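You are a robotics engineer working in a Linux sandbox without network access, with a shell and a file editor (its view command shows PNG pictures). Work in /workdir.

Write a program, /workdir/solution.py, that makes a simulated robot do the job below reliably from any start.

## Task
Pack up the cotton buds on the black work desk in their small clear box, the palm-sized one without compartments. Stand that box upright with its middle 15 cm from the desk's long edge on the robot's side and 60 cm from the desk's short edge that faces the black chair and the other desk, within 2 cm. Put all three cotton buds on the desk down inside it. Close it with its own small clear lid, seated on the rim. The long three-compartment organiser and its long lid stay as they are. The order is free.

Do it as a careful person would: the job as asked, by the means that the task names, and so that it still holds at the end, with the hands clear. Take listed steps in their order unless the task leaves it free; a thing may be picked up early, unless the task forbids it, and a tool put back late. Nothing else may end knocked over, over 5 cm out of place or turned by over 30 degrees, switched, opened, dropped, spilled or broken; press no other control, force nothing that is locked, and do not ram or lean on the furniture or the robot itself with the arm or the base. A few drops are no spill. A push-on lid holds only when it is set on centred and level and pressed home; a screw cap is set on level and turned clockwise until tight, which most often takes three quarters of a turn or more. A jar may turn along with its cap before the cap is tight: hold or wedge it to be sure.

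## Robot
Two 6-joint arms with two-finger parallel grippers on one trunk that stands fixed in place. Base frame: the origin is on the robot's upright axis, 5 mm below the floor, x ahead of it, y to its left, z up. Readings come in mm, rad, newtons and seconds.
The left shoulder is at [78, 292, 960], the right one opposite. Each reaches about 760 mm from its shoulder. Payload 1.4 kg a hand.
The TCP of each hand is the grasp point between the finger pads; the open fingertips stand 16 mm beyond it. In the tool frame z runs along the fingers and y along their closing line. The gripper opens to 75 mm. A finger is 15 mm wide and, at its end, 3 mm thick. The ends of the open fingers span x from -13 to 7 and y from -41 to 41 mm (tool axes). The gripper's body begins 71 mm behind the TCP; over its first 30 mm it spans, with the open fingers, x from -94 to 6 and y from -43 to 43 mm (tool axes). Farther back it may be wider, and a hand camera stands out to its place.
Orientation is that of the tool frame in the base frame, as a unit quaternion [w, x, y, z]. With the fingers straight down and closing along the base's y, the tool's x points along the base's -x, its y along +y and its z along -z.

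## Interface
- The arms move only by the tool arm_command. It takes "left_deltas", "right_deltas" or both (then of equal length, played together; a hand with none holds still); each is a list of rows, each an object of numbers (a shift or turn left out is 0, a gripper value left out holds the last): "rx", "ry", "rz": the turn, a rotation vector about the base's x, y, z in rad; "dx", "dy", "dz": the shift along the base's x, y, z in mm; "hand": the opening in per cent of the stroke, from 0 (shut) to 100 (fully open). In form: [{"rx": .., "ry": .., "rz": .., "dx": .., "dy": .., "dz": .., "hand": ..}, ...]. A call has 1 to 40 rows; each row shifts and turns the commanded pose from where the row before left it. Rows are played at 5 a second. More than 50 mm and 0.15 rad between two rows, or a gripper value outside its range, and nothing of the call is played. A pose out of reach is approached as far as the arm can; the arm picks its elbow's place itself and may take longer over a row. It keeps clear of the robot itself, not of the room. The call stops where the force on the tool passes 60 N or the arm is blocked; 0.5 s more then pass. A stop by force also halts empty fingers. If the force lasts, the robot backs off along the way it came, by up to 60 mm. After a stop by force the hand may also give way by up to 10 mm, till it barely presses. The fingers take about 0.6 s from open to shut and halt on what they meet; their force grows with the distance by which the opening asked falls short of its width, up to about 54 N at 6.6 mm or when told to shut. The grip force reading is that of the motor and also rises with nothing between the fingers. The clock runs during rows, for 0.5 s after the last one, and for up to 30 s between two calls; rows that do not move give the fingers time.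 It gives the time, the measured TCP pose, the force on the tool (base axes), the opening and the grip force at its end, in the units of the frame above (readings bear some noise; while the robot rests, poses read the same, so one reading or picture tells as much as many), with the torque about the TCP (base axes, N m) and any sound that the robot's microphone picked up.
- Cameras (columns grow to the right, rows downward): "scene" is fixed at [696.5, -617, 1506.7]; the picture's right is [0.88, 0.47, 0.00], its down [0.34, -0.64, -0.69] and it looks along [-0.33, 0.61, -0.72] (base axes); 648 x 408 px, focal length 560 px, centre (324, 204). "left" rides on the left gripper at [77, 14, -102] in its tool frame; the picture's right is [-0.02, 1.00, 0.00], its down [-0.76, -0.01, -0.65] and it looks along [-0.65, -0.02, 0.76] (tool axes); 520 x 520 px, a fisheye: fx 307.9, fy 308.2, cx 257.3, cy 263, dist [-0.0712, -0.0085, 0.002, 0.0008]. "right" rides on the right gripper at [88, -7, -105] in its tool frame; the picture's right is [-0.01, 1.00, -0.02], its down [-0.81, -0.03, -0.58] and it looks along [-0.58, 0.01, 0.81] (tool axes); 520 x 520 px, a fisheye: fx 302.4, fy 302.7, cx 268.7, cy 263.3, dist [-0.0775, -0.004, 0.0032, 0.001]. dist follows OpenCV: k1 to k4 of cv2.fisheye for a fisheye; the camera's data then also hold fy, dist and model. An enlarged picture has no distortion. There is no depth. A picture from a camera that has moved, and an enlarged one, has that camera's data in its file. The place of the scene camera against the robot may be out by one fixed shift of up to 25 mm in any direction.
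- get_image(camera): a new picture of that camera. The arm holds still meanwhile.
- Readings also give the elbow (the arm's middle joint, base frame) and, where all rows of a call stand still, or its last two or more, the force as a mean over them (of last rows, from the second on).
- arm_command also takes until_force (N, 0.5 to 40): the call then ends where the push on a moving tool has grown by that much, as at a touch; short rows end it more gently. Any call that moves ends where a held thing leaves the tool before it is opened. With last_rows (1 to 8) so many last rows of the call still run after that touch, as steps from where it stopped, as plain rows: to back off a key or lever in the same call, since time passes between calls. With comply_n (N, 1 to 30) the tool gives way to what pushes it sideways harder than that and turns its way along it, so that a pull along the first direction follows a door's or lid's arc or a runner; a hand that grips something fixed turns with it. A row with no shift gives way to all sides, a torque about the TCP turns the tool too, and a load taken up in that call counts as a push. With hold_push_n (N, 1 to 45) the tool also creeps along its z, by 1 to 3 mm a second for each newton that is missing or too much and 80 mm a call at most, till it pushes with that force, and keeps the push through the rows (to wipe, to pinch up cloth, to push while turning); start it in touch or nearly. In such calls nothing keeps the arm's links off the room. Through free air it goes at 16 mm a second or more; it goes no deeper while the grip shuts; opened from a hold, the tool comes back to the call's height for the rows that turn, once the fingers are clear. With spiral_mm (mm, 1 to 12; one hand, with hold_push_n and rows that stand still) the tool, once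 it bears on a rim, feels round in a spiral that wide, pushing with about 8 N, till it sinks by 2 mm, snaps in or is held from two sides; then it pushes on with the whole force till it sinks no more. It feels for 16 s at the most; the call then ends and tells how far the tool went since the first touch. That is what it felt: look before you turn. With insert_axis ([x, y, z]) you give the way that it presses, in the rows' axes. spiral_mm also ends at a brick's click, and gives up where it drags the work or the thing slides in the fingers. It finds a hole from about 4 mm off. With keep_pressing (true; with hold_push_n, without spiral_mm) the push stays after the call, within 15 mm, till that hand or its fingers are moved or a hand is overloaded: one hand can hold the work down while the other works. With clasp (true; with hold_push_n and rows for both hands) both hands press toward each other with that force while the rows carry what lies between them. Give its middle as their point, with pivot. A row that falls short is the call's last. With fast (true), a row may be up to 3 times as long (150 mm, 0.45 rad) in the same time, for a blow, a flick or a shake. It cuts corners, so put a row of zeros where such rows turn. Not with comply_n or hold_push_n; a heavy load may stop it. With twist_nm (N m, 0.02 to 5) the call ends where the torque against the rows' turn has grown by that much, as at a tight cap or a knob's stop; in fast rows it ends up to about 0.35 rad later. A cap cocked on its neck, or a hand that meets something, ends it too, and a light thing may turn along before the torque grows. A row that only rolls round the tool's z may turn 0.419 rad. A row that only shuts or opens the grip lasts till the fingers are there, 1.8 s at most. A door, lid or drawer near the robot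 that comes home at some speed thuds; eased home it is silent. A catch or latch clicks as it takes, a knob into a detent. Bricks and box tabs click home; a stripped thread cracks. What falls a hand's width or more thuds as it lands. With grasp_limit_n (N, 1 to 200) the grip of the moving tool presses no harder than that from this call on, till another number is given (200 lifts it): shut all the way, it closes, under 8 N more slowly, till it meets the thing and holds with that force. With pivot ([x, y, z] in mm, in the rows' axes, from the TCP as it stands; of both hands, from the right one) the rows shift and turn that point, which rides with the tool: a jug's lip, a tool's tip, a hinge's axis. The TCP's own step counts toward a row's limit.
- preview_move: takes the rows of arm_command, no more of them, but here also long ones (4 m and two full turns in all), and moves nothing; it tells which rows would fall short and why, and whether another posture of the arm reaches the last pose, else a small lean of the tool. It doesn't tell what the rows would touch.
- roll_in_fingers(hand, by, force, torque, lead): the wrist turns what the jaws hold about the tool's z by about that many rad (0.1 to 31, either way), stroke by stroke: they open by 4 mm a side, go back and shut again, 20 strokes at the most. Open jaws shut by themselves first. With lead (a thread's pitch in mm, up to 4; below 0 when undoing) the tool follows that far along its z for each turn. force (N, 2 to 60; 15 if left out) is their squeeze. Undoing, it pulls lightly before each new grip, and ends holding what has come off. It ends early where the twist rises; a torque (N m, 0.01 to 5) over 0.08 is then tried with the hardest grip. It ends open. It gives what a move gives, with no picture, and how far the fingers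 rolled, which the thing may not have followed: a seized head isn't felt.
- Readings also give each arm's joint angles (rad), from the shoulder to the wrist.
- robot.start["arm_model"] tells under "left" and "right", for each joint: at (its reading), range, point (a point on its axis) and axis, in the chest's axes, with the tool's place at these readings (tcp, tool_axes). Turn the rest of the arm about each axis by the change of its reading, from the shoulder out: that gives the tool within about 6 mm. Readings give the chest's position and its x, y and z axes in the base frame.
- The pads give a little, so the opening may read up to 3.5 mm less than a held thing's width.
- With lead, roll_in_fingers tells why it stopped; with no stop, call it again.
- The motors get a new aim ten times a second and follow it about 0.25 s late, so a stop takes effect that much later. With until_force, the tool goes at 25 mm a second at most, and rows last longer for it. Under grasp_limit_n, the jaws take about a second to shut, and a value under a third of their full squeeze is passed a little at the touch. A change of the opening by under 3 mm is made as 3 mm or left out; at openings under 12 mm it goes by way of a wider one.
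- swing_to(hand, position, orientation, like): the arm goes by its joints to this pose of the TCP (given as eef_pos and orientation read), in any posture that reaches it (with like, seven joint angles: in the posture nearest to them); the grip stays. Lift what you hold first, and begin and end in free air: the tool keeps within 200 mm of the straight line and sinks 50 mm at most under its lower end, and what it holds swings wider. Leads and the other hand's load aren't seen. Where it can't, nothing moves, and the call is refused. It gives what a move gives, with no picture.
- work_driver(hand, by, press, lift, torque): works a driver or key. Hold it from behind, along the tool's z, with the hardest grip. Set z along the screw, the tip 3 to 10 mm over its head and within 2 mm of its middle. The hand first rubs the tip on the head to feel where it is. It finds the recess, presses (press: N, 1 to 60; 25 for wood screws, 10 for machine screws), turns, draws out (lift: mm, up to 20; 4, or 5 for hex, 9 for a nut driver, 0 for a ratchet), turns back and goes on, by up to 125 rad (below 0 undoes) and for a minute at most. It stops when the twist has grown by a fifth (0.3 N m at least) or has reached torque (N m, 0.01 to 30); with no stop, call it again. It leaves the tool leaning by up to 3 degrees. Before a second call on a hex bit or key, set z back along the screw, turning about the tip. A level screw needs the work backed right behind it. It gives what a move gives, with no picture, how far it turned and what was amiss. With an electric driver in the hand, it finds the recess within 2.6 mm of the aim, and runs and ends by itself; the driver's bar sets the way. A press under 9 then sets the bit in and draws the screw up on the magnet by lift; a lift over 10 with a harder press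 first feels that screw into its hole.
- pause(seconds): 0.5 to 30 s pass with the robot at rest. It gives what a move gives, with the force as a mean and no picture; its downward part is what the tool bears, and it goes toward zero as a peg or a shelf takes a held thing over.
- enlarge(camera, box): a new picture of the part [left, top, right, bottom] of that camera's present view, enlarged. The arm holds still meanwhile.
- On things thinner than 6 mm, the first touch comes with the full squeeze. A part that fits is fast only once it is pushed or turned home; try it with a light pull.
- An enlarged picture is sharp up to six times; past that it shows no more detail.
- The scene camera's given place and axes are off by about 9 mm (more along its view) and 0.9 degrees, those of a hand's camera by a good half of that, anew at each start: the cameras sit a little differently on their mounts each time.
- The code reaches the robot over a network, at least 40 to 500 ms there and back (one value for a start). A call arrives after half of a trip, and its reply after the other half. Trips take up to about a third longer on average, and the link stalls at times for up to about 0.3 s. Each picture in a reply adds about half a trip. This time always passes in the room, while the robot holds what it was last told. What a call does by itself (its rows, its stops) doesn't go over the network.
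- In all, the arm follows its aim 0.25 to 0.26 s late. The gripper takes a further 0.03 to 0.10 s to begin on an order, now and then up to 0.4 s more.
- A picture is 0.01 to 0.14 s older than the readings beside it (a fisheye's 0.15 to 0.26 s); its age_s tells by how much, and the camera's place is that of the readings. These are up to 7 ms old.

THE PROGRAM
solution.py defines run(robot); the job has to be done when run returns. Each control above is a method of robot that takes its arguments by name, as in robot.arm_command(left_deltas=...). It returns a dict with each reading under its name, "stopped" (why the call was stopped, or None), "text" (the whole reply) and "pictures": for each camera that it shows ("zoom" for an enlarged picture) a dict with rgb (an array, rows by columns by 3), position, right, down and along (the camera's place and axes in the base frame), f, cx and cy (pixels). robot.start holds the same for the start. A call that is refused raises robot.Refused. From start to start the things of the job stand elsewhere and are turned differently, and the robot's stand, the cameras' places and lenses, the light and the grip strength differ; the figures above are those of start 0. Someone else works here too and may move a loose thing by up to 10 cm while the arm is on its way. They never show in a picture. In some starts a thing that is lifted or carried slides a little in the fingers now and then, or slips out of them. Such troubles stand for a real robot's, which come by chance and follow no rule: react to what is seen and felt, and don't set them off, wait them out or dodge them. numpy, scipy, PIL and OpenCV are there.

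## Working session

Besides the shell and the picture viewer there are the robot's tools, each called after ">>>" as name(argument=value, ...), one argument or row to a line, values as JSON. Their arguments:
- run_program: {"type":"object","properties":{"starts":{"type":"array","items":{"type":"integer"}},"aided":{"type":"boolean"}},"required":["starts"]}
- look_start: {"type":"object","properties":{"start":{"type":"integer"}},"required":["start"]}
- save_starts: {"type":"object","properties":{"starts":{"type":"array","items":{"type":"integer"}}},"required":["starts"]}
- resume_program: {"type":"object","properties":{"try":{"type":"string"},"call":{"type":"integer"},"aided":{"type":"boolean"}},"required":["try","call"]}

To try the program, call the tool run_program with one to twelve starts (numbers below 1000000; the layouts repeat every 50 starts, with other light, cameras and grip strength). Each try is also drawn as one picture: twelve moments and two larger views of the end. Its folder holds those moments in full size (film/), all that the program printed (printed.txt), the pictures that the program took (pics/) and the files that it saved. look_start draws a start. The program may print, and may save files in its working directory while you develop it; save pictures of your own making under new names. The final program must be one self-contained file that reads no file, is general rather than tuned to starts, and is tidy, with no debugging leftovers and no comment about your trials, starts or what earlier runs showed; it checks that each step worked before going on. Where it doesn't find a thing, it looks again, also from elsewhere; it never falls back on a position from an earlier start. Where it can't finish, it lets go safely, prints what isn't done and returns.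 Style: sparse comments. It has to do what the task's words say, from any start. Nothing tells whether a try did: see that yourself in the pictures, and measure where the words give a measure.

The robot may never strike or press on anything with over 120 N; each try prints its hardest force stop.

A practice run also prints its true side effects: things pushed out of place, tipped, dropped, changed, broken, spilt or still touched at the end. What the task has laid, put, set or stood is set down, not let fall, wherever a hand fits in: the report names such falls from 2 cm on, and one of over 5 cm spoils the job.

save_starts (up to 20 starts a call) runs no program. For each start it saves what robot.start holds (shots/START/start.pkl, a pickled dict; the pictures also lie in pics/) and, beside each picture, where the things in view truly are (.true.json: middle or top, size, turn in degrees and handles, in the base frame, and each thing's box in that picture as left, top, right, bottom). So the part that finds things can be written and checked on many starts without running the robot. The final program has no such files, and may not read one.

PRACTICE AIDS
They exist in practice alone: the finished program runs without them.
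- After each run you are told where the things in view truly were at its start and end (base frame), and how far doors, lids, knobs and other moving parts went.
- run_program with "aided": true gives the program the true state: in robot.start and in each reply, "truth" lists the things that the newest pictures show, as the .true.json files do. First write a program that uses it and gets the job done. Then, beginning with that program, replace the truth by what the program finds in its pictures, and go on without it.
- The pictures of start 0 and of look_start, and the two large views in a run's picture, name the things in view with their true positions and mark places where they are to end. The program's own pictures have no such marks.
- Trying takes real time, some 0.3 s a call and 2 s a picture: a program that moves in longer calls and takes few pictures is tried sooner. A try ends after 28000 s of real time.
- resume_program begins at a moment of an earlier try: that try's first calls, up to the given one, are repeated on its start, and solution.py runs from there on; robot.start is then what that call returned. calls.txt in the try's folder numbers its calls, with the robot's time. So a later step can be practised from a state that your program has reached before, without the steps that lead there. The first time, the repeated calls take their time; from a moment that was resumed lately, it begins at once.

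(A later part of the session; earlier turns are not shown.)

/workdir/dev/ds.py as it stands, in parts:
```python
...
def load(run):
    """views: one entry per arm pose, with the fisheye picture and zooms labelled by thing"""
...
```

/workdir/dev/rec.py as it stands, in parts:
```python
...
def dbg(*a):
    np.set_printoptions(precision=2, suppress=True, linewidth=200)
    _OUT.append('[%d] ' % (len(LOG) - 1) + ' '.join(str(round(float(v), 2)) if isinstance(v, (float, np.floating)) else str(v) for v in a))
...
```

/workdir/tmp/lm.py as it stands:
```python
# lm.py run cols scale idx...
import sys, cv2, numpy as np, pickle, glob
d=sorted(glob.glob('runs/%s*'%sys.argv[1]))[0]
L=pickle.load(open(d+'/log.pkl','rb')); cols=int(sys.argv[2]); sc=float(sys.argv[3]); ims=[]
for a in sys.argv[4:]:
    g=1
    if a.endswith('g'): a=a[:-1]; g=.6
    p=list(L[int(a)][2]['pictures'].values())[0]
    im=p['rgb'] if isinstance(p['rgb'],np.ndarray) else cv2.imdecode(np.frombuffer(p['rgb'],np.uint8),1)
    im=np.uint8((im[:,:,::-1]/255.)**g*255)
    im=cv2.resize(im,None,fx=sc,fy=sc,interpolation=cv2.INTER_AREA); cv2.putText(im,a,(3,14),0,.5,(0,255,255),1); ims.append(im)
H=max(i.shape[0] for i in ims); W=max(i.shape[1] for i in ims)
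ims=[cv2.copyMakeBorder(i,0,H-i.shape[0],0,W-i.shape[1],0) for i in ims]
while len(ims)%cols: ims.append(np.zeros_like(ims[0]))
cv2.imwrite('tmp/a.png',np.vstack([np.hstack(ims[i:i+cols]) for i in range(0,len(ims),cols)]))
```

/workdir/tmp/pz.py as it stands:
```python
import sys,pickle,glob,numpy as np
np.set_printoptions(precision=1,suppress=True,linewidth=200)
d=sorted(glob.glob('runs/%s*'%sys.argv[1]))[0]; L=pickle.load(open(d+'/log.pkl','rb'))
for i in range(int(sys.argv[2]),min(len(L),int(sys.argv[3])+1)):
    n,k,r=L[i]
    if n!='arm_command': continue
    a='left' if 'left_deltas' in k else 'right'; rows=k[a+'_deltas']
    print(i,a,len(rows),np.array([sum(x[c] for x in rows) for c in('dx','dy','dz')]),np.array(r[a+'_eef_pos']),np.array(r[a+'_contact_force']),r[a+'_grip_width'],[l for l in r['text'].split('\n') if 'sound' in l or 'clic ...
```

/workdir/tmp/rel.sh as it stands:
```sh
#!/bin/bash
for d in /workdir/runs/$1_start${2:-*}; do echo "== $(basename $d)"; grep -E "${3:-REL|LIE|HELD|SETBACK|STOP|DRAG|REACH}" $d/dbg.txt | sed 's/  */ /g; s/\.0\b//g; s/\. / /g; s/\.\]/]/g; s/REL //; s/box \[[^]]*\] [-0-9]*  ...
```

>>> run_program(
  starts=[4,1,6,7,9,10],
  aided=true,
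)

```text
start 4: the program ran to its end; ended at 518 s after 220 calls; force stops 0; side effects: none; picture: runs/035_start4/film.png
truly, at the start (base frame, mm): cotton bud box middle [416.0, -318.0, 758.0], turned -1.0 degrees; work desk top [682.0, 13.0, 748.0], turned -94.0 degrees; cotton bud middle [376.0, 94.0, 750.0], turned 142.0 degrees; cotton bud middle [397.0, -155.0, 750.0], turned -81.0 degrees; cotton bud middle [591.0, 96.0, 750.0], turned 161.0 degrees; cotton bud box lid middle [589.0, -108.0, 752.0], turned 150.0 degrees; nail sticker sheet middle [668.0, -352.0, 748.0], its own corners [[643.0, -396.0, 748.0], [704.0, -388.0, 748.0], [694.0, -307.0, 748.0], [632.0, -315.0, 748.0]], 100% lying open
truly, at the end (base frame, mm): cotton bud box middle [478.0, 16.0, 758.0], turned 0.0 degrees; work desk top [682.0, 13.0, 748.0], turned -94.0 degrees; cotton bud middle [476.0, -4.0, 754.0], turned -177.0 degrees; cotton bud middle [473.0, 19.0, 754.0], turned 180.0 degrees; cotton bud middle [475.0, 8.0, 754.0], turned 178.0 degrees; cotton bud box lid middle [478.0, 13.0, 770.0], turned 179.0 degrees; sixty second key middle [671.0, 469.0, 838.0], slid to -0.0 (shut 0.0, open 2.0); thirty second key middle [676.0, 553.0, 838.0], slid to -0.0 (shut 0.0, open 2.0); practice tile middle [638.0, 315.0, 753.0], turned -51.0 degrees
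truly, parts that move: sixty second key slides from 0 (shut) to 2 (open) mm: -0 at the start, -0 to -0 on the way, -0 at the end; thirty second key slides from 0 (shut) to 2 (open) mm: -0 at the start, -0 to -0 on the way, -0 at the end
VERDICT goal [ 2. -5.] buds 3 lid [ 0. -3. 12.] 5 setbacks 0 sets 1 presses 1

start 1: the program ran to its end; ended at 507 s after 212 calls; force stops 0; side effects: none; picture: runs/035_start1/film.png
truly, at the start (base frame, mm): cotton bud box middle [401.0, -124.0, 768.0], turned -3.0 degrees; work desk top [652.0, 47.0, 758.0], turned -91.0 degrees; cotton bud middle [428.0, 196.0, 760.0], turned -139.0 degrees; cotton bud middle [357.0, -3.0, 760.0], turned 64.0 degrees; cotton bud middle [586.0, 70.0, 760.0], turned 91.0 degrees; cotton bud box lid middle [582.0, -150.0, 763.0], turned 29.0 degrees; nail sticker sheet middle [658.0, -317.0, 759.0], its own corners [[635.0, -363.0, 758.0], [696.0, -352.0, 758.0], [681.0, -271.0, 758.0], [620.0, -283.0, 758.0]], 100% lying open; practice tile middle [559.0, 397.0, 763.0], turned -18.0 degrees
truly, at the end (base frame, mm): cotton bud box middle [447.0, 38.0, 768.0], turned -6.0 degrees; work desk top [652.0, 47.0, 758.0], turned -91.0 degrees; cotton bud middle [441.0, 17.0, 764.0], turned 172.0 degrees; cotton bud middle [450.0, 49.0, 764.0], turned -9.0 degrees; cotton bud middle [442.0, 34.0, 764.0], turned 174.0 degrees; cotton bud box lid middle [447.0, 38.0, 778.0], turned -6.0 degrees; practice tile middle [559.0, 397.0, 763.0], turned -18.0 degrees; sixty second key middle [616.0, 502.0, 848.0], slid to -0.0 (shut 0.0, open 2.0); thirty second key middle [617.0, 586.0, 848.0], slid to -0.0 (shut 0.0, open 2.0); nail lamp middle [651.0, 544.0, 803.0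], turned -91.0 degrees
truly, parts that move: sixty second key slides from 0 (shut) to 2 (open) mm: -0 at the start, -0 to -0 on the way, -0 at the end; thirty second key slides from 0 (shut) to 2 (open) mm: -0 at the start, -0 to -0 on the way, -0 at the end
VERDICT goal [ 1. -6.] buds 3 lid [ 0.  0. 10.] 0 setbacks 0 sets 1 presses 1

start 6: the program ran to its end; ended at 500 s after 214 calls; force stops 0; side effects: none; picture: runs/035_start6/film.png
truly, at the start (base frame, mm): cotton bud box middle [380.0, -306.0, 752.0], turned -7.0 degrees; work desk top [655.0, -34.0, 742.0], turned -96.0 degrees; cotton bud middle [448.0, 74.0, 744.0], turned 108.0 degrees; cotton bud middle [338.0, -112.0, 744.0], turned -31.0 degrees; cotton bud middle [540.0, 10.0, 744.0], turned -68.0 degrees; cotton bud box lid middle [478.0, -186.0, 747.0], turned -66.0 degrees; nail sticker sheet middle [625.0, -398.0, 743.0], its own corners [[598.0, -441.0, 742.0], [660.0, -436.0, 742.0], [653.0, -354.0, 742.0], [591.0, -359.0, 742.0]], 100% lying open; black bead pouch middle [720.0, -344.0, 749.0]; silver stud pouch middle [724.0, -194.0, 745.0]; empty film wrapper middle [739.0, -254.0, 745.0], its own corners [[702.0, -237.0, 747.0], [700.0, -258.0, 742.0], [774.0, -272.0, 747.0], [778.0, -250.0, 743.0]], 87% lying open
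truly, at the end (base frame, mm): cotton bud box middle [451.0, -31.0, 752.0], turned -4.0 degrees; work desk top [655.0, -34.0, 742.0], turned -96.0 degrees; cotton bud middle [445.0, -55.0, 748.0], turned 176.0 degrees; cotton bud middle [446.0, -29.0, 748.0], turned -5.0 degrees; cotton bud middle [448.0, -41.0, 748.0], turned -4.0 degrees; cotton bud box lid middle [451.0, -30.0, 762.0], turned -4.0 degrees; sixty second key middle [663.0, 422.0, 832.0], slid to -0.0 (shut 0.0, open 2.0); thirty second key middle [672.0, 506.0, 832.0], slid to -0.0 (shut 0.0, open 2.0); nail sticker sheet middle [625.0, -398.0, 743.0], its own corners [[598.0, -441.0, 742.0], [660.0, -436.0, 742.0], [653.0, -354.0, 742.0], [591.0, -359.0, 742.0]], 100% lying open
truly, parts that move: sixty second key slides from 0 (shut) to 2 (open) mm: -0 at the start, -0 to -0 on the way, -0 at the end; thirty second key slides from 0 (shut) to 2 (open) mm: -0 at the start, -0 to -0 on the way, -0 at the end
VERDICT goal [  2. -12.] buds 3 lid [ 0.  1. 10.] 0 setbacks 0 sets 1 presses 1

start 7: the program ran to its end; ended at 587 s after 231 calls; force stops 0; side effects: none; picture: runs/035_start7/film.png
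truly, at the start (base frame, mm): cotton bud box middle [370.0, -222.0, 759.0], turned -8.0 degrees; work desk top [670.0, -20.0, 749.0], turned -93.0 degrees; cotton bud middle [486.0, 151.0, 751.0], turned 148.0 degrees; cotton bud middle [394.0, -155.0, 751.0], turned 0.0 degrees; cotton bud middle [455.0, 208.0, 751.0], turned -4.0 degrees; cotton bud box lid middle [519.0, -185.0, 753.0], turned -82.0 degrees; practice tile middle [616.0, 272.0, 754.0], turned -16.0 degrees; nail sticker sheet middle [661.0, -385.0, 750.0], its own corners [[636.0, -430.0, 749.0], [697.0, -421.0, 749.0], [686.0, -340.0, 749.0], [624.0, -348.0, 749.0]], 100% lying open
truly, at the end (base frame, mm): cotton bud box middle [468.0, -24.0, 759.0], turned -6.0 degrees; work desk top [670.0, -20.0, 749.0], turned -93.0 degrees; cotton bud middle [463.0, -23.0, 755.0], turned 175.0 degrees; cotton bud middle [464.0, -14.0, 755.0], turned -6.0 degrees; cotton bud middle [462.0, -46.0, 755.0], turned -6.0 degrees; cotton bud box lid middle [468.0, -23.0, 769.0], turned 174.0 degrees; sixty second key middle [653.0, 436.0, 839.0], slid to -0.0 (shut 0.0, open 2.0); thirty second key middle [657.0, 520.0, 839.0], slid to -0.0 (shut 0.0, open 2.0); practice tile middle [616.0, 272.0, 754.0], turned -16.0 degrees
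truly, parts that move: sixty second key slides from 0 (shut) to 2 (open) mm: -0 at the start, -0 to -0 on the way, -0 at the end; thirty second key slides from 0 (shut) to 2 (open) mm: -0 at the start, -0 to -0 on the way, -0 at the end
VERDICT goal [ 4. -8.] buds 3 lid [ 0.  1. 10.] 0 setbacks 1 sets 1 presses 1

start 9: the program ran to its end; ended at 739 s after 316 calls; force stops 0; side effects: none; picture: runs/035_start9/film.png
truly, at the start (base frame, mm): cotton bud box middle [376.0, -143.0, 758.0], turned -1.0 degrees; work desk top [652.0, 134.0, 748.0], turned -86.0 degrees; cotton bud middle [318.0, 172.0, 750.0], turned -79.0 degrees; cotton bud middle [338.0, 47.0, 750.0], turned 167.0 degrees; cotton bud middle [386.0, 288.0, 750.0], turned -74.0 degrees; cotton bud box lid middle [616.0, -107.0, 752.0], turned 23.0 degrees
truly, at the end (base frame, mm): cotton bud box middle [386.0, 66.0, 758.0], turned 3.0 degrees; work desk top [652.0, 134.0, 748.0], turned -86.0 degrees; cotton bud middle [304.0, 173.0, 750.0], turned -83.0 degrees; cotton bud middle [387.0, 76.0, 754.0], turned -177.0 degrees; cotton bud middle [386.0, 288.0, 750.0], turned -74.0 degrees; cotton bud box lid middle [616.0, -107.0, 752.0], turned 23.0 degrees; sixty second key middle [582.0, 585.0, 838.0], slid to -0.0 (shut 0.0, open 2.0); thirty second key middle [576.0, 669.0, 838.0], slid to -0.0 (shut 0.0, open 2.0); practice tile middle [610.0, 432.0, 753.0], turned 49.0 degrees; nail lamp middle [613.0, 629.0, 793.0], turned -86.0 degrees
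truly, parts that move: sixty second key slides from 0 (shut) to 2 (open) mm: -0 at the start, -0 to -0 on the way, -0 at the end; thirty second key slides from 0 (shut) to 2 (open) mm: -0 at the start, -0 to -0 on the way, -0 at the end
Not done: the bud is not in the fingers
VERDICT goal [-61. -47.] buds 1 lid [ 230. -173.   -6.] 0 setbacks 10 sets 0 presses 0

start 10: the program ran to its end; ended at 746 s after 294 calls; force stops 0; side effects: none; picture: runs/035_start10/film.png
truly, at the start (base frame, mm): cotton bud box middle [434.0, -250.0, 751.0], turned -4.0 degrees; work desk top [733.0, -52.0, 741.0], turned -95.0 degrees; cotton bud middle [589.0, 37.0, 743.0], turned -33.0 degrees; cotton bud middle [493.0, -169.0, 743.0], turned -92.0 degrees; cotton bud middle [636.0, 151.0, 743.0], turned 149.0 degrees; cotton bud box lid middle [602.0, -188.0, 745.0], turned -165.0 degrees; nail sticker sheet middle [710.0, -416.0, 742.0], its own corners [[683.0, -460.0, 741.0], [745.0, -453.0, 741.0], [737.0, -372.0, 741.0], [675.0, -378.0, 741.0]], 100% lying open
truly, at the end (base frame, mm): cotton bud box middle [529.0, -48.0, 751.0], turned -9.0 degrees; work desk top [733.0, -52.0, 741.0], turned -95.0 degrees; cotton bud middle [525.0, -58.0, 747.0], turned -6.0 degrees; cotton bud middle [527.0, -48.0, 747.0], turned 169.0 degrees; cotton bud middle [523.0, -68.0, 747.0], turned 174.0 degrees; cotton bud box lid middle [529.0, -48.0, 760.0], turned 171.0 degrees
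truly, parts that move: sixty second key slides from 0 (shut) to 2 (open) mm: -0 at the start, -0 to -0 on the way, -0 at the end; thirty second key slides from 0 (shut) to 2 (open) mm: -0 at the start, -0 to -0 on the way, -0 at the end
VERDICT goal [ 2. -7.] buds 3 lid [0. 0. 9.] 0 setbacks 4 sets 1 presses 1
```

```bash
cd /workdir && bash tmp/rel.sh 035 '*' 'REL|LIE|SETBACK|STOP|DRAG|REACH|unreach|GOAL' | sed 's/belief.*//'
```

```text
== 035_start1
[165] ON lid [-3 -4 15] 0 tilt 0 [20 29] 
[168] FREE lid [-5 -4 14] 0 tilt 6 [14 35] 
[173] NUDGE lid [-4 0 12] 0 tilt 3 [15 29] 
[178] NUDGE lid [ 0 0 13] 0 tilt 3 [15 30] 
[187] LIE [6.39 5.8 7.66] [-3.13 -0.88 56.91]
[193] PRESSED lid [ 0 0 10] 0 tilt 0 [15 24] 
[197] LIE [1.05] [ 0.06 -0.37 57 ]
[199] GOAL [37.37 3.61 15.53] [-3.46 -6.48]
[199] DRAG left 0.1 0 [479.83 41.22] [442.46 37.61]
[210] GOAL [ 4.23 -2.69 15.19] [-3.46 -6.48]
== 035_start10
[117] REACH left hand out of reach, approached as far as the arm can: row 1 (row 1: the arm can't take that pose from this posture
[117] SETBACK a pose was out of reach
[120] REACH left hand out of reach, approached as far as the arm can: row 1 (row 1: the arm can't take that pose from this posture
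[120] SETBACK a pose was out of reach
[138] SETBACK the bud is not in the fingers
[181] DRAG left 0.4 1.4 [641.34 164.96] [603.17 101.57]
[190] SETBACK a bud lay out of reach
[234] ON lid [-4 -2 16] 1 tilt 1 [20 31] 
[237] FREE lid [-4 -2 14] 1 tilt 6 [14 34] 
[243] NUDGE lid [-5 1 12] 0 tilt 3 [15 29] 
[248] NUDGE lid [ 0 1 10] 0 tilt 1 [15 26] 
[257] LIE [1.92 1.3 3.13] [-1.58 -0.27 56.98]
[263] PRESSED lid [0 1 9] 0 tilt 0 [15 24] 
[267] LIE [0.12] [-0.57 -0.25 57 ]
[269] GOAL [-10.41 78.09 14.25] [-5.06 -6.26]
[269] DRAG right 0.2 1.4 [511.74 31.3 ] [522.16 -46.78]
[281] GOAL [ 8.37 1.62 14.65] [-5.06 -6.26]
[281] DRAG right 0.1 1.4 [530.53 -45.16] [522.16 -46.78]
[292] GOAL [ 5.16 -1.05 15.83] [-5.06 -6.26]
== 035_start4
[141] DRAG right 0.2 1.4 [ 576.11 -116.6 ] [ 488.94 -175.46]
[166] ON lid [-5 -4 15] 1 tilt 0 [20 30] 
[169] FREE lid [-6 -5 14] 0 tilt 6 [13 34] 
[174] NUDGE lid [-6 -1 14] 1 tilt 6 [14 34] 
[180] NUDGE lid [ 0 -1 12] -1 tilt 5 [14 29] 
[189] LIE [6.64 4.12 6.37] [-0.71 -4.48 56.82]
[189] NUDGE unreachable
[197] LIE [7.3 4.2 5.96] [-0.87 -4.4 56.83]
[202] PRESSED lid [ 0 -2 12] -1 tilt 5 [14 29] 
[206] LIE [0.65] [ 0.46 4.22 56.84]
[208] GOAL [17.72 17.39 17.91] [-1.82 -3.13]
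[208] DRAG left 0.1 1.4 [491.95 35.15] [474.22 17.76]
[218] GOAL [ 3.02 -1.69 16.61] [-1.82 -3.13]
== 035_start6
[152] ON lid [-4 -4 15] 1 tilt 0 [20 30] 
[155] FREE lid [-5 -5 14] 0 tilt 6 [14 35] 
[160] NUDGE lid [-5 0 15] 1 tilt 6 [14 35] 
[166] NUDGE lid [-1 -3 12] 0 tilt 5 [15 30] 
[174] LIE [6.61 5.87 5.53] [-0.84 -4.87 56.79]
[180] NUDGE lid [ 1 0 12] 0 tilt 4 [15 29] 
[189] LIE [4.1 3.79 6.72] [-0.16 -3.74 56.88]
[194] PRESSED lid [ 0 1 10] 0 tilt 0 [15 24] 
[198] LIE [0.2] [ 0.05 -0.09 57 ]
[200] GOAL [ 5.17 67.37 15.43] [-3.82 -6.18]
[200] DRAG left 0.1 1.4 [450.8 42.26] [445.63 -25.11]
[212] GOAL [ 5.15 -3.23 14.87] [-3.82 -6.18]
== 035_start7
[131] SETBACK the bud is not in the fingers
[187] ON lid [-4 -4 15] 1 tilt 0 [20 29] 
[190] FREE lid [-5 -4 14] 0 tilt 6 [14 34] 
[195] NUDGE lid [-6 1 12] 0 tilt 3 [14 29] 
[200] NUDGE lid [ 1 0 10] 0 tilt 0 [15 25] 
[205] LIE [-0.07] [-0.04 -0.13 57 ]
[211] PRESSED lid [ 0 0 10] 0 tilt 0 [15 24] 
[215] LIE [-0.64] [ 0.22 -0.08 57 ]
[217] GOAL [16.84 30.4 14.38] [-2.06 -3.11]
[217] DRAG left 0.1 1.4 [478.72 11.58] [461.88 -18.82]
[229] GOAL [ 6.08 -3.23 15.63] [-2.06 -3.11]
== 035_start9
[107] SETBACK the bud is not in the fingers
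[129] SETBACK the bud is not in the fingers
[151] SETBACK the bud is not in the fingers
[173] SETBACK the bud is not in the fingers
[195] SETBACK the bud is not in the fingers
[217] SETBACK the bud is not in the fingers
[239] SETBACK the bud is not in the fingers
[266] SETBACK the bud is not in the fingers
[288] SETBACK the bud is not in the fingers
[310] SETBACK the bud is not in the fingers
```

```bash
cd /workdir && cat > tmp/seg.sh <<'EOF'
#!/bin/bash
awk -F'[][]' -v a=$2 -v b=$3 '$2>=a && $2<=b' /workdir/runs/$1/dbg.txt | grep -vE "${4:-\] go |misfit|lift|wood}" | sed 's/  */ /g; s/\.0\b//g' | cut -c1-150
EOF
chmod +x tmp/seg.sh; tmp/seg.sh 035_start9 93 130 'misfit|lift|wood'; python3 tmp/pz.py 035_start9 100 107; sed -n 95,108p runs/035_start9/calls.txt | tr '\n' ';'
```

```text
[93] see left box 0.66 [-1.97 0.4 ] [ 0.07 -0.66 -0.36]
[94] go [-1.02 1.2 -2.52] 1.79
[95] see left box 0.72 [ 0.72 -1.1 ] [-0.43 -0.93 -0.43]
[96] go [ 1.08 -1.7 3.89] 2.33
[97] bud left 1 (np.float64(75), np.float32(1.8012753), np.float32(0.18464586), np.float32(7.126751)) [-4.25 -5.81]
[97] PICK left 0.15 [ 0. 0. -0.]
[98] go [-0.8 0.65 0.66] 1.07
[99] bud left 1 (np.float64(74.75), np.float32(1.8978854), np.float32(0.17955808), np.float32(5.0921154)) [-4.51 -6.9 ]
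[100] go [-0.05 0.21 -0.77] 0.32
[101] down [-0.45 0.95 -0.31] [-1.7 -0.3 9.7]
[103] width 0
[103] TRUE bud [318, 172, 750] -79 0 [748, 752]
[103] TRUE bud [387, 76, 754] -177 60 [751, 757]
[103] TRUE bud [386, 288, 750] -74 0 [748, 752]
[104] stick 4.44
[104] end -49.5
[105] go [ 0.1 0.89 -0.28] 0.96
[106] see left box 0.71 [0.35 1.11] [-0.35 -0.53 0.48]
[107] stick 0.12
[107] end None
[107] SETBACK the bud is not in the fingers
[108] go [ 0.27 -2.01 1.36] 2.09
[112] go [ 0.46 1.9 -3.38] 2.21
[113] see left box 0.76 [ 0.02 -0.95] [-0.41 -0.67 -0.27]
[114] PACKED [np.True_] [array([ 1.45, 9.75, -0. ])]
[114] TRUE bud [318, 172, 750] -79 0 [748, 752]
[114] TRUE bud [387, 76, 754] -177 60 [751, 757]
[114] TRUE bud [386, 288, 750] -74 0 [748, 752]
[114] TRUE bud box [386, 66, 758] 3 0 [748, 768]
[115] go [ 1.46 -1.7 11.25] 4.11
[116] budcand 0.79 [315. 162.92]
[117] bud left 1 (np.float64(74.75), np.float32(1.8485833), np.float32(0.2095274), np.float32(6.5156884)) [-3.43 -4.97]
[118] go [-1.44 0.62 -7.72] 2.86
[119] bud left 1 (np.float64(75), np.float32(1.8604238), np.float32(0.23180154), np.float32(7.374626)) [-3.77 -5.88]
[119] PICK left 0.15 [0. 0. 0.]
[120] go [-1.4 0.63 0. ] 1.55
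[121] bud left 1 (np.float64(75.25), np.float32(1.9279718), np.float32(0.18445113), np.float32(4.795492)) [-3.73 -7.19]
[122] go [ 0.26 -0.62 0.51] 0.69
[123] down [ 0.35 -0.45 -1.17] [-2.6 1.4 9.4]
[125] width 0
[125] TRUE bud [318, 172, 750] -79 0 [748, 752]
[125] TRUE bud [387, 76, 754] -177 60 [751, 757]
[125] TRUE bud [386, 288, 750] -74 0 [748, 752]
[126] stick 4.63
[126] end -49.5
[127] go [ 0.1 0.45 -1.24] 0.68
[128] see left box 0.75 [0.19 0.52] [-0.43 -0.36 0.29]
[129] stick 0
[129] end None
[129] SETBACK the bud is not in the fingers
[130] go [0.47 0.28 0.38] 0.63
100 left 10 [ -1.3  -0.5 -26.7] [316.8 159.9 775.5] [-0.4 -0.8  2.3] 21.8 []
101 left 8 [  0.    0.  -13.8] [317.7 159.9 767. ] [-1.7 -0.3  9.7] 21.8 []
102 left 4 [0. 0. 0.] [316.7 159.9 766.9] [-1.5 -0.3  9.8] 18.7 []
103 left 6 [ 5.3 -2.9 42.2] [317.8 160.4 796.3] [ 1.2  0.1 -2.2] 0.0 []
105 left 20 [ 73.9 -47.5 -16.4] [395.9 108.6 787.8] [ 0.1 -0.2  1.9] 0.0 []
95 234.4 s enlarge;96 238.4 s arm_command;97 238.6 s enlarge;98 243.2 s arm_command;99 243.3 s enlarge;100 246.2 s arm_command;101 248.5 s arm_command;102 254.7 s arm_command;103 256.6 s arm_command;104 256.8 s enlarge;105 261.5 s arm_command;106 261.7 s enlarge;107 262.3 s enlarge;108 267.0 s arm_command;
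```

```bash
cd /workdir && tmp/seg.sh 035_start10 110 140 'misfit|wood|TRUE' | cut -c1-260; grep REACH runs/035_start10/dbg.txt | cut -c100-; python3 tmp/pz.py 035_start10 113 136; tmp/seg.sh 035_start7 120 133 'misfit|wood'
```

```text
[110] see left box 0.52 [-29.43 3.71] [-1. -1.46 1.1 ]
[110] moved 8.78
[111] stick 2.77
[111] end -37.5
[112] go [-0.58 1.01 -1.53] 1.26
[113] go [-1.38 -0.89 1.37] 1.69
[114] go [ 0.32 1.51 -1.23] 1.6
[115] go [ 1.02 -0.49 0.27] 1.14
[116] in [ 8.21 -6.91 -4.23] [-1.6 2.3 8.4]
[117] REACH left hand out of reach, approached as far as the arm can: row 1 (row 1: the arm can't take that pose from this posture; short by 0 mm and 
[117] SETBACK a pose was out of reach
[118] go [-1.97 -4.45 -6.35] 5.32
[120] REACH left hand out of reach, approached as far as the arm can: row 1 (row 1: the arm can't take that pose from this posture; short by 0 mm and 
[120] SETBACK a pose was out of reach
[121] go [-4.87 5.15 3.55] 7.42
[124] lift 35 [-18.34 0.75 3.3 ] [ 0.04 5.7 -0.18]
[125] go [ 18.12 -13.14 43.74] 26.02
[126] see left box 0.44 [-87.98 15.08] [ 8.65 0.34 -1.31]
[127] go [ 1.29 -1.76 3.37] 2.41
[128] see left box 0.23 [-46.75 6.15] [ 7.12 -0.2 0.71]
[129] go [-1.09 2.08 -5.69] 2.92
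[130] see left box 0.46 [-66.33 34.88] [ 3.7 -0.09 0.1 ]
[130] moved 48.14
[131] PACKED [np.False_, np.False_, np.False_] [array([ -3.72, -12.68, 1.02]), array([ -0.57, -14.92, 0.99]), array([ -6.31, -10.59, 1.02])]
[131] PICK left 0.15 [0. 0. 0.]
[132] go [-1.03 1.46 -1.11] 1.85
[133] bud left 0 [-150.4 64.32]
[133] bud left 0 [-189.53 29.6 ]
[134] go [-0.94 -0.37 -0.34] 1.02
[135] down [0.69 1.54 5.37] [-1.3 -0.7 1.7]
[137] lift 22 [ 0.57 -0.7 27.3 ] [ 0.01 1.28 -0.2 ]
[137] width 0
[138] stick 0.6
[138] end None
[138] SETBACK the bud is not in the fingers
[139] go [ 0.3 -0.79 0.71] 0.89
ake that pose from this posture; short by 0.0 mm and 0.052 rad)
ake that pose from this posture; short by 0.0 mm and 0.07 rad)
113 left 11 [-0.6  1.  -1.5] [411.3 -34.1 783.7] [ 0.5 -0.7  1.8] 1.6 []
114 left 11 [-1.4 -0.9  1.4] [409.6 -36.5 786.3] [-1.5 -0.4  2.3] 1.6 []
115 left 11 [ 0.3  1.5 -1.2] [408.9 -34.5 784.8] [-0.5 -0.1  1.2] 1.6 []
116 left 10 [  0.   0. -24.] [417.  -42.3 781.4] [-1.6  2.3  8.4] 1.6 []
117 left 4 [0. 0. 0.] [417.8 -43.2 783.5] [ 0.9 -1.1  0.5] 13.3 []
118 left 16 [168.6  77.1 -14. ] [588.4  38.3 775.9] [-4.6  1.2  8.7] 13.3 []
119 left 6 [ 0.  0. -8.] [590.   37.6 775.2] [-0.1  1.6  9.7] 13.3 []
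120 left 4 [0. 0. 0.] [590.5  36.2 779.4] [-0.2  0.5  0.5] 22.2 []
121 left 12 [-4.1 -2.3 -9.9] [591.3  28.7 766. ] [-5.7  2.   9.9] 22.2 []
122 left 6 [ 0.  0. -8.] [595.1  27.2 765.6] [-6.5  2.7 10.7] 22.2 []
123 left 4 [0. 0. 0.] [596.   26.8 765.7] [-4.   1.6 10.5] 22.2 []
124 left 7 [ 5.3 -2.7 57.7] [580.   35.8 769. ] [-0.2  0.2 -0.9] 22.2 []
125 left 17 [-175.7  -62.6   44.6] [402.8 -23.5 816.6] [ 2.9 -3.3  0.5] 74.9 []
127 left 23 [43.9 19.2  5.3] [445.4  -2.5 818.5] [ 2.8 -2.4 -0.8] 74.9 []
129 left 33 [-55.8 -48.7   2.8] [390.7 -53.3 827. ] [ 0.  -0.5  1.1] 74.9 []
132 left 20 [-52.9  71.3 -30.4] [338.8  16.5 797.7] [-2.8  3.3  2.2] 13.3 []
134 left 10 [ -1.    1.4 -28.3] [338.7  18.3 769.7] [-1.1 -0.2  1.4] 13.3 []
135 left 8 [  0.    0.  -13.8] [338.8  19.1 755.9] [-1.3 -0.7  1.7] 13.3 []
136 left 4 [0. 0. 0.] [338.2  19.7 754.1] [-1.   1.1  1.5] 0.0 []
[120] go [-1.06 1.08 2.44] 1.69
[121] bud left 1 (np.float64(75), np.float32(1.6983292), np.float32(0.20572017), np.float32(7.0570717)) [0.79 0.09]
[121] PICK left 0.15 [0. 0. 0.]
[122] go [-2.5 0.26 -8.5 ] 3.6
[123] bud left 1 (np.float64(74.75), np.float32(1.7862706), np.float32(0.20454015), np.float32(7.315344)) [ 0.32 -0.01]
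[124] go [0.5 1.2 0.19] 1.32
[125] down [-0.26 -1.05 -0.71] [-2.2 -0.6 3.4]
[127] lift 22 [-6.2 -0.17 20.1 ] [-0.02 3. -0.01]
[127] width 0
[127] TRUE bud [485, 147, 751] 146 60 [748, 754]
[127] TRUE bud [439, -6, 755] -2 0 [753, 757]
[127] TRUE bud [439, -27, 755] -2 0 [753, 757]
[128] stick 6.78
[128] end -42.75
[129] go [ 0.43 1.6 -0.49] 1.69
[130] see left box 0.78 [0.39 1.13] [-0.61 -0.41 0.12]
[131] stick 0
[131] end None
[131] SETBACK the bud is not in the fingers
[132] go [-1.13 -2.11 1.68] 2.45
```

```bash
cd /workdir && tmp/seg.sh 035_start10 98 111 'wood' | cut -c1-160;  tmp/seg.sh 035_start10 126 150 'wood|go |TRUE bud \[' | cut -c1-160; python3 - <<'EOF'
import pickle,numpy as np
np.set_printoptions(precision=2,suppress=True,linewidth=200)
L=pickle.load(open('/workdir/runs/035_start10/log.pkl','rb'))
for i in (104,106,107,109,112,115,116,117,118,120,121,124,125,127,139): print(i,np.array(L[i][2]['left_joint angles']))
print(np.array(L[0][2]['arm_model']['left']['range']).T)
EOF
```

```text
[98] see left box 0.84 [ 1.37 -0.97] [ 0.84 -0.05 0.41]
[98] misfit 1.24 err [-0.83 0. -1.61 -0.08]
[99] go [0.22 2.19 1.45] 2.25
[100] bud left 1 (np.float64(74.5), np.float32(1.9590375), np.float32(0.1789702), np.float32(5.8587875)) [-2.06 1.13]
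[100] PICK left 0.45 [0. 0. 0.]
[101] go [ -3.89 1.45 -16.74] 6.54
[102] bud left 1 (np.float64(73), np.float32(1.9148375), np.float32(0.18529421), np.float32(5.2010565)) [-3.74 1.71]
[103] go [2.03 0.14 1.78] 2.1
[104] go [-0.87 0.04 -0.42] 0.9
[105] down [-1.48 0.53 1.86] [-1.9 1.3 3.4]
[107] lift 22 [-1.57 0.66 23.2 ] [-0.11 1.79 0.05]
[107] width 1.6
[107] TRUE bud [589, 37, 765] -33 2 [762, 768]
[107] TRUE bud [446, -8, 747] 175 0 [745, 749]
[107] TRUE bud [636, 151, 743] 149 0 [741, 745]
[108] stick 2.78
[108] end -39.75
[109] go [-0.05 -0.55 3.25] 1.15
[110] see left box 0.52 [-29.43 3.71] [-1. -1.46 1.1 ]
[110] moved 8.78
[110] misfit 0.99 err [-30.16 3.76 -1.76 -0.71]
[111] stick 2.77
[111] end -37.5
[126] see left box 0.44 [-87.98 15.08] [ 8.65 0.34 -1.31]
[128] see left box 0.23 [-46.75 6.15] [ 7.12 -0.2 0.71]
[130] see left box 0.46 [-66.33 34.88] [ 3.7 -0.09 0.1 ]
[130] moved 48.14
[130] misfit 0.98 err [-177.55 31.37 -1.64 66.86]
[131] PACKED [np.False_, np.False_, np.False_] [array([ -3.72, -12.68, 1.02]), array([ -0.57, -14.92, 0.99]), array([ -6.31, -10.59, 1.02])]
[131] TRUE bud box [526, -12, 751] 18 0 [741, 761]
[131] PICK left 0.15 [0. 0. 0.]
[133] bud left 0 [-150.4 64.32]
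[133] bud left 0 [-189.53 29.6 ]
[135] down [0.69 1.54 5.37] [-1.3 -0.7 1.7]
[137] lift 22 [ 0.57 -0.7 27.3 ] [ 0.01 1.28 -0.2 ]
[137] width 0
[138] stick 0.6
[138] end None
[138] SETBACK the bud is not in the fingers
[142] lift 35 [-1.13 0.42 37.4 ] [-0.07 1.64 0.04]
[144] see left box 0.35 [-21.68 22.22] [2.86 1.03 0.03]
[146] see left box 0.37 [-26.39 -23.58] [5.55 1.26 0.4 ]
[148] see left box 0.44 [-3.45 -0.18] [-0.57 -0.26 -1.06]
[150] cand left box 0.61 [525. -13.05] 18
104 [ 0.46  1.18  0.    0.87  0.58  1.52 -0.09]
106 [ 0.46  1.2   0.    0.87  0.55  1.51 -0.09]
107 [ 0.46  1.2   0.    0.75  0.7   1.51 -0.09]
109 [0.64 0.73 0.   1.68 0.28 1.79 0.52]
112 [0.81 0.77 0.   1.57 0.39 1.85 0.66]
115 [0.81 0.77 0.   1.58 0.39 1.85 0.66]
116 [0.81 0.78 0.   1.59 0.32 1.85 0.66]
117 [0.81 0.78 0.   1.58 0.32 1.85 0.66]
118 [ 0.45  1.11  0.    1.    0.47  1.51 -0.1 ]
120 [ 0.45  1.11  0.    0.99  0.46  1.51 -0.1 ]
121 [ 0.46  1.12  0.    1.03  0.38  1.52 -0.08]
124 [ 0.46  1.13  0.    0.97  0.51  1.51 -0.09]
125 [0.75 1.07 0.   0.85 1.17 1.56 0.04]
127 [0.58 1.   0.   0.98 1.11 1.57 1.26]
139 [0.78 0.71 0.   1.76 0.48 1.59 0.14]
[[-2.58 -1.54  0.    0.03 -1.54  0.03 -2.06]
 [ 3.02  2.06  0.    3.05  1.54  3.11  2.06]]
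```

```bash
cd /workdir && python3 tmp/lm.py 035_start10 3 1 108 110 111 126 128 130
```

```text
(no output)
```

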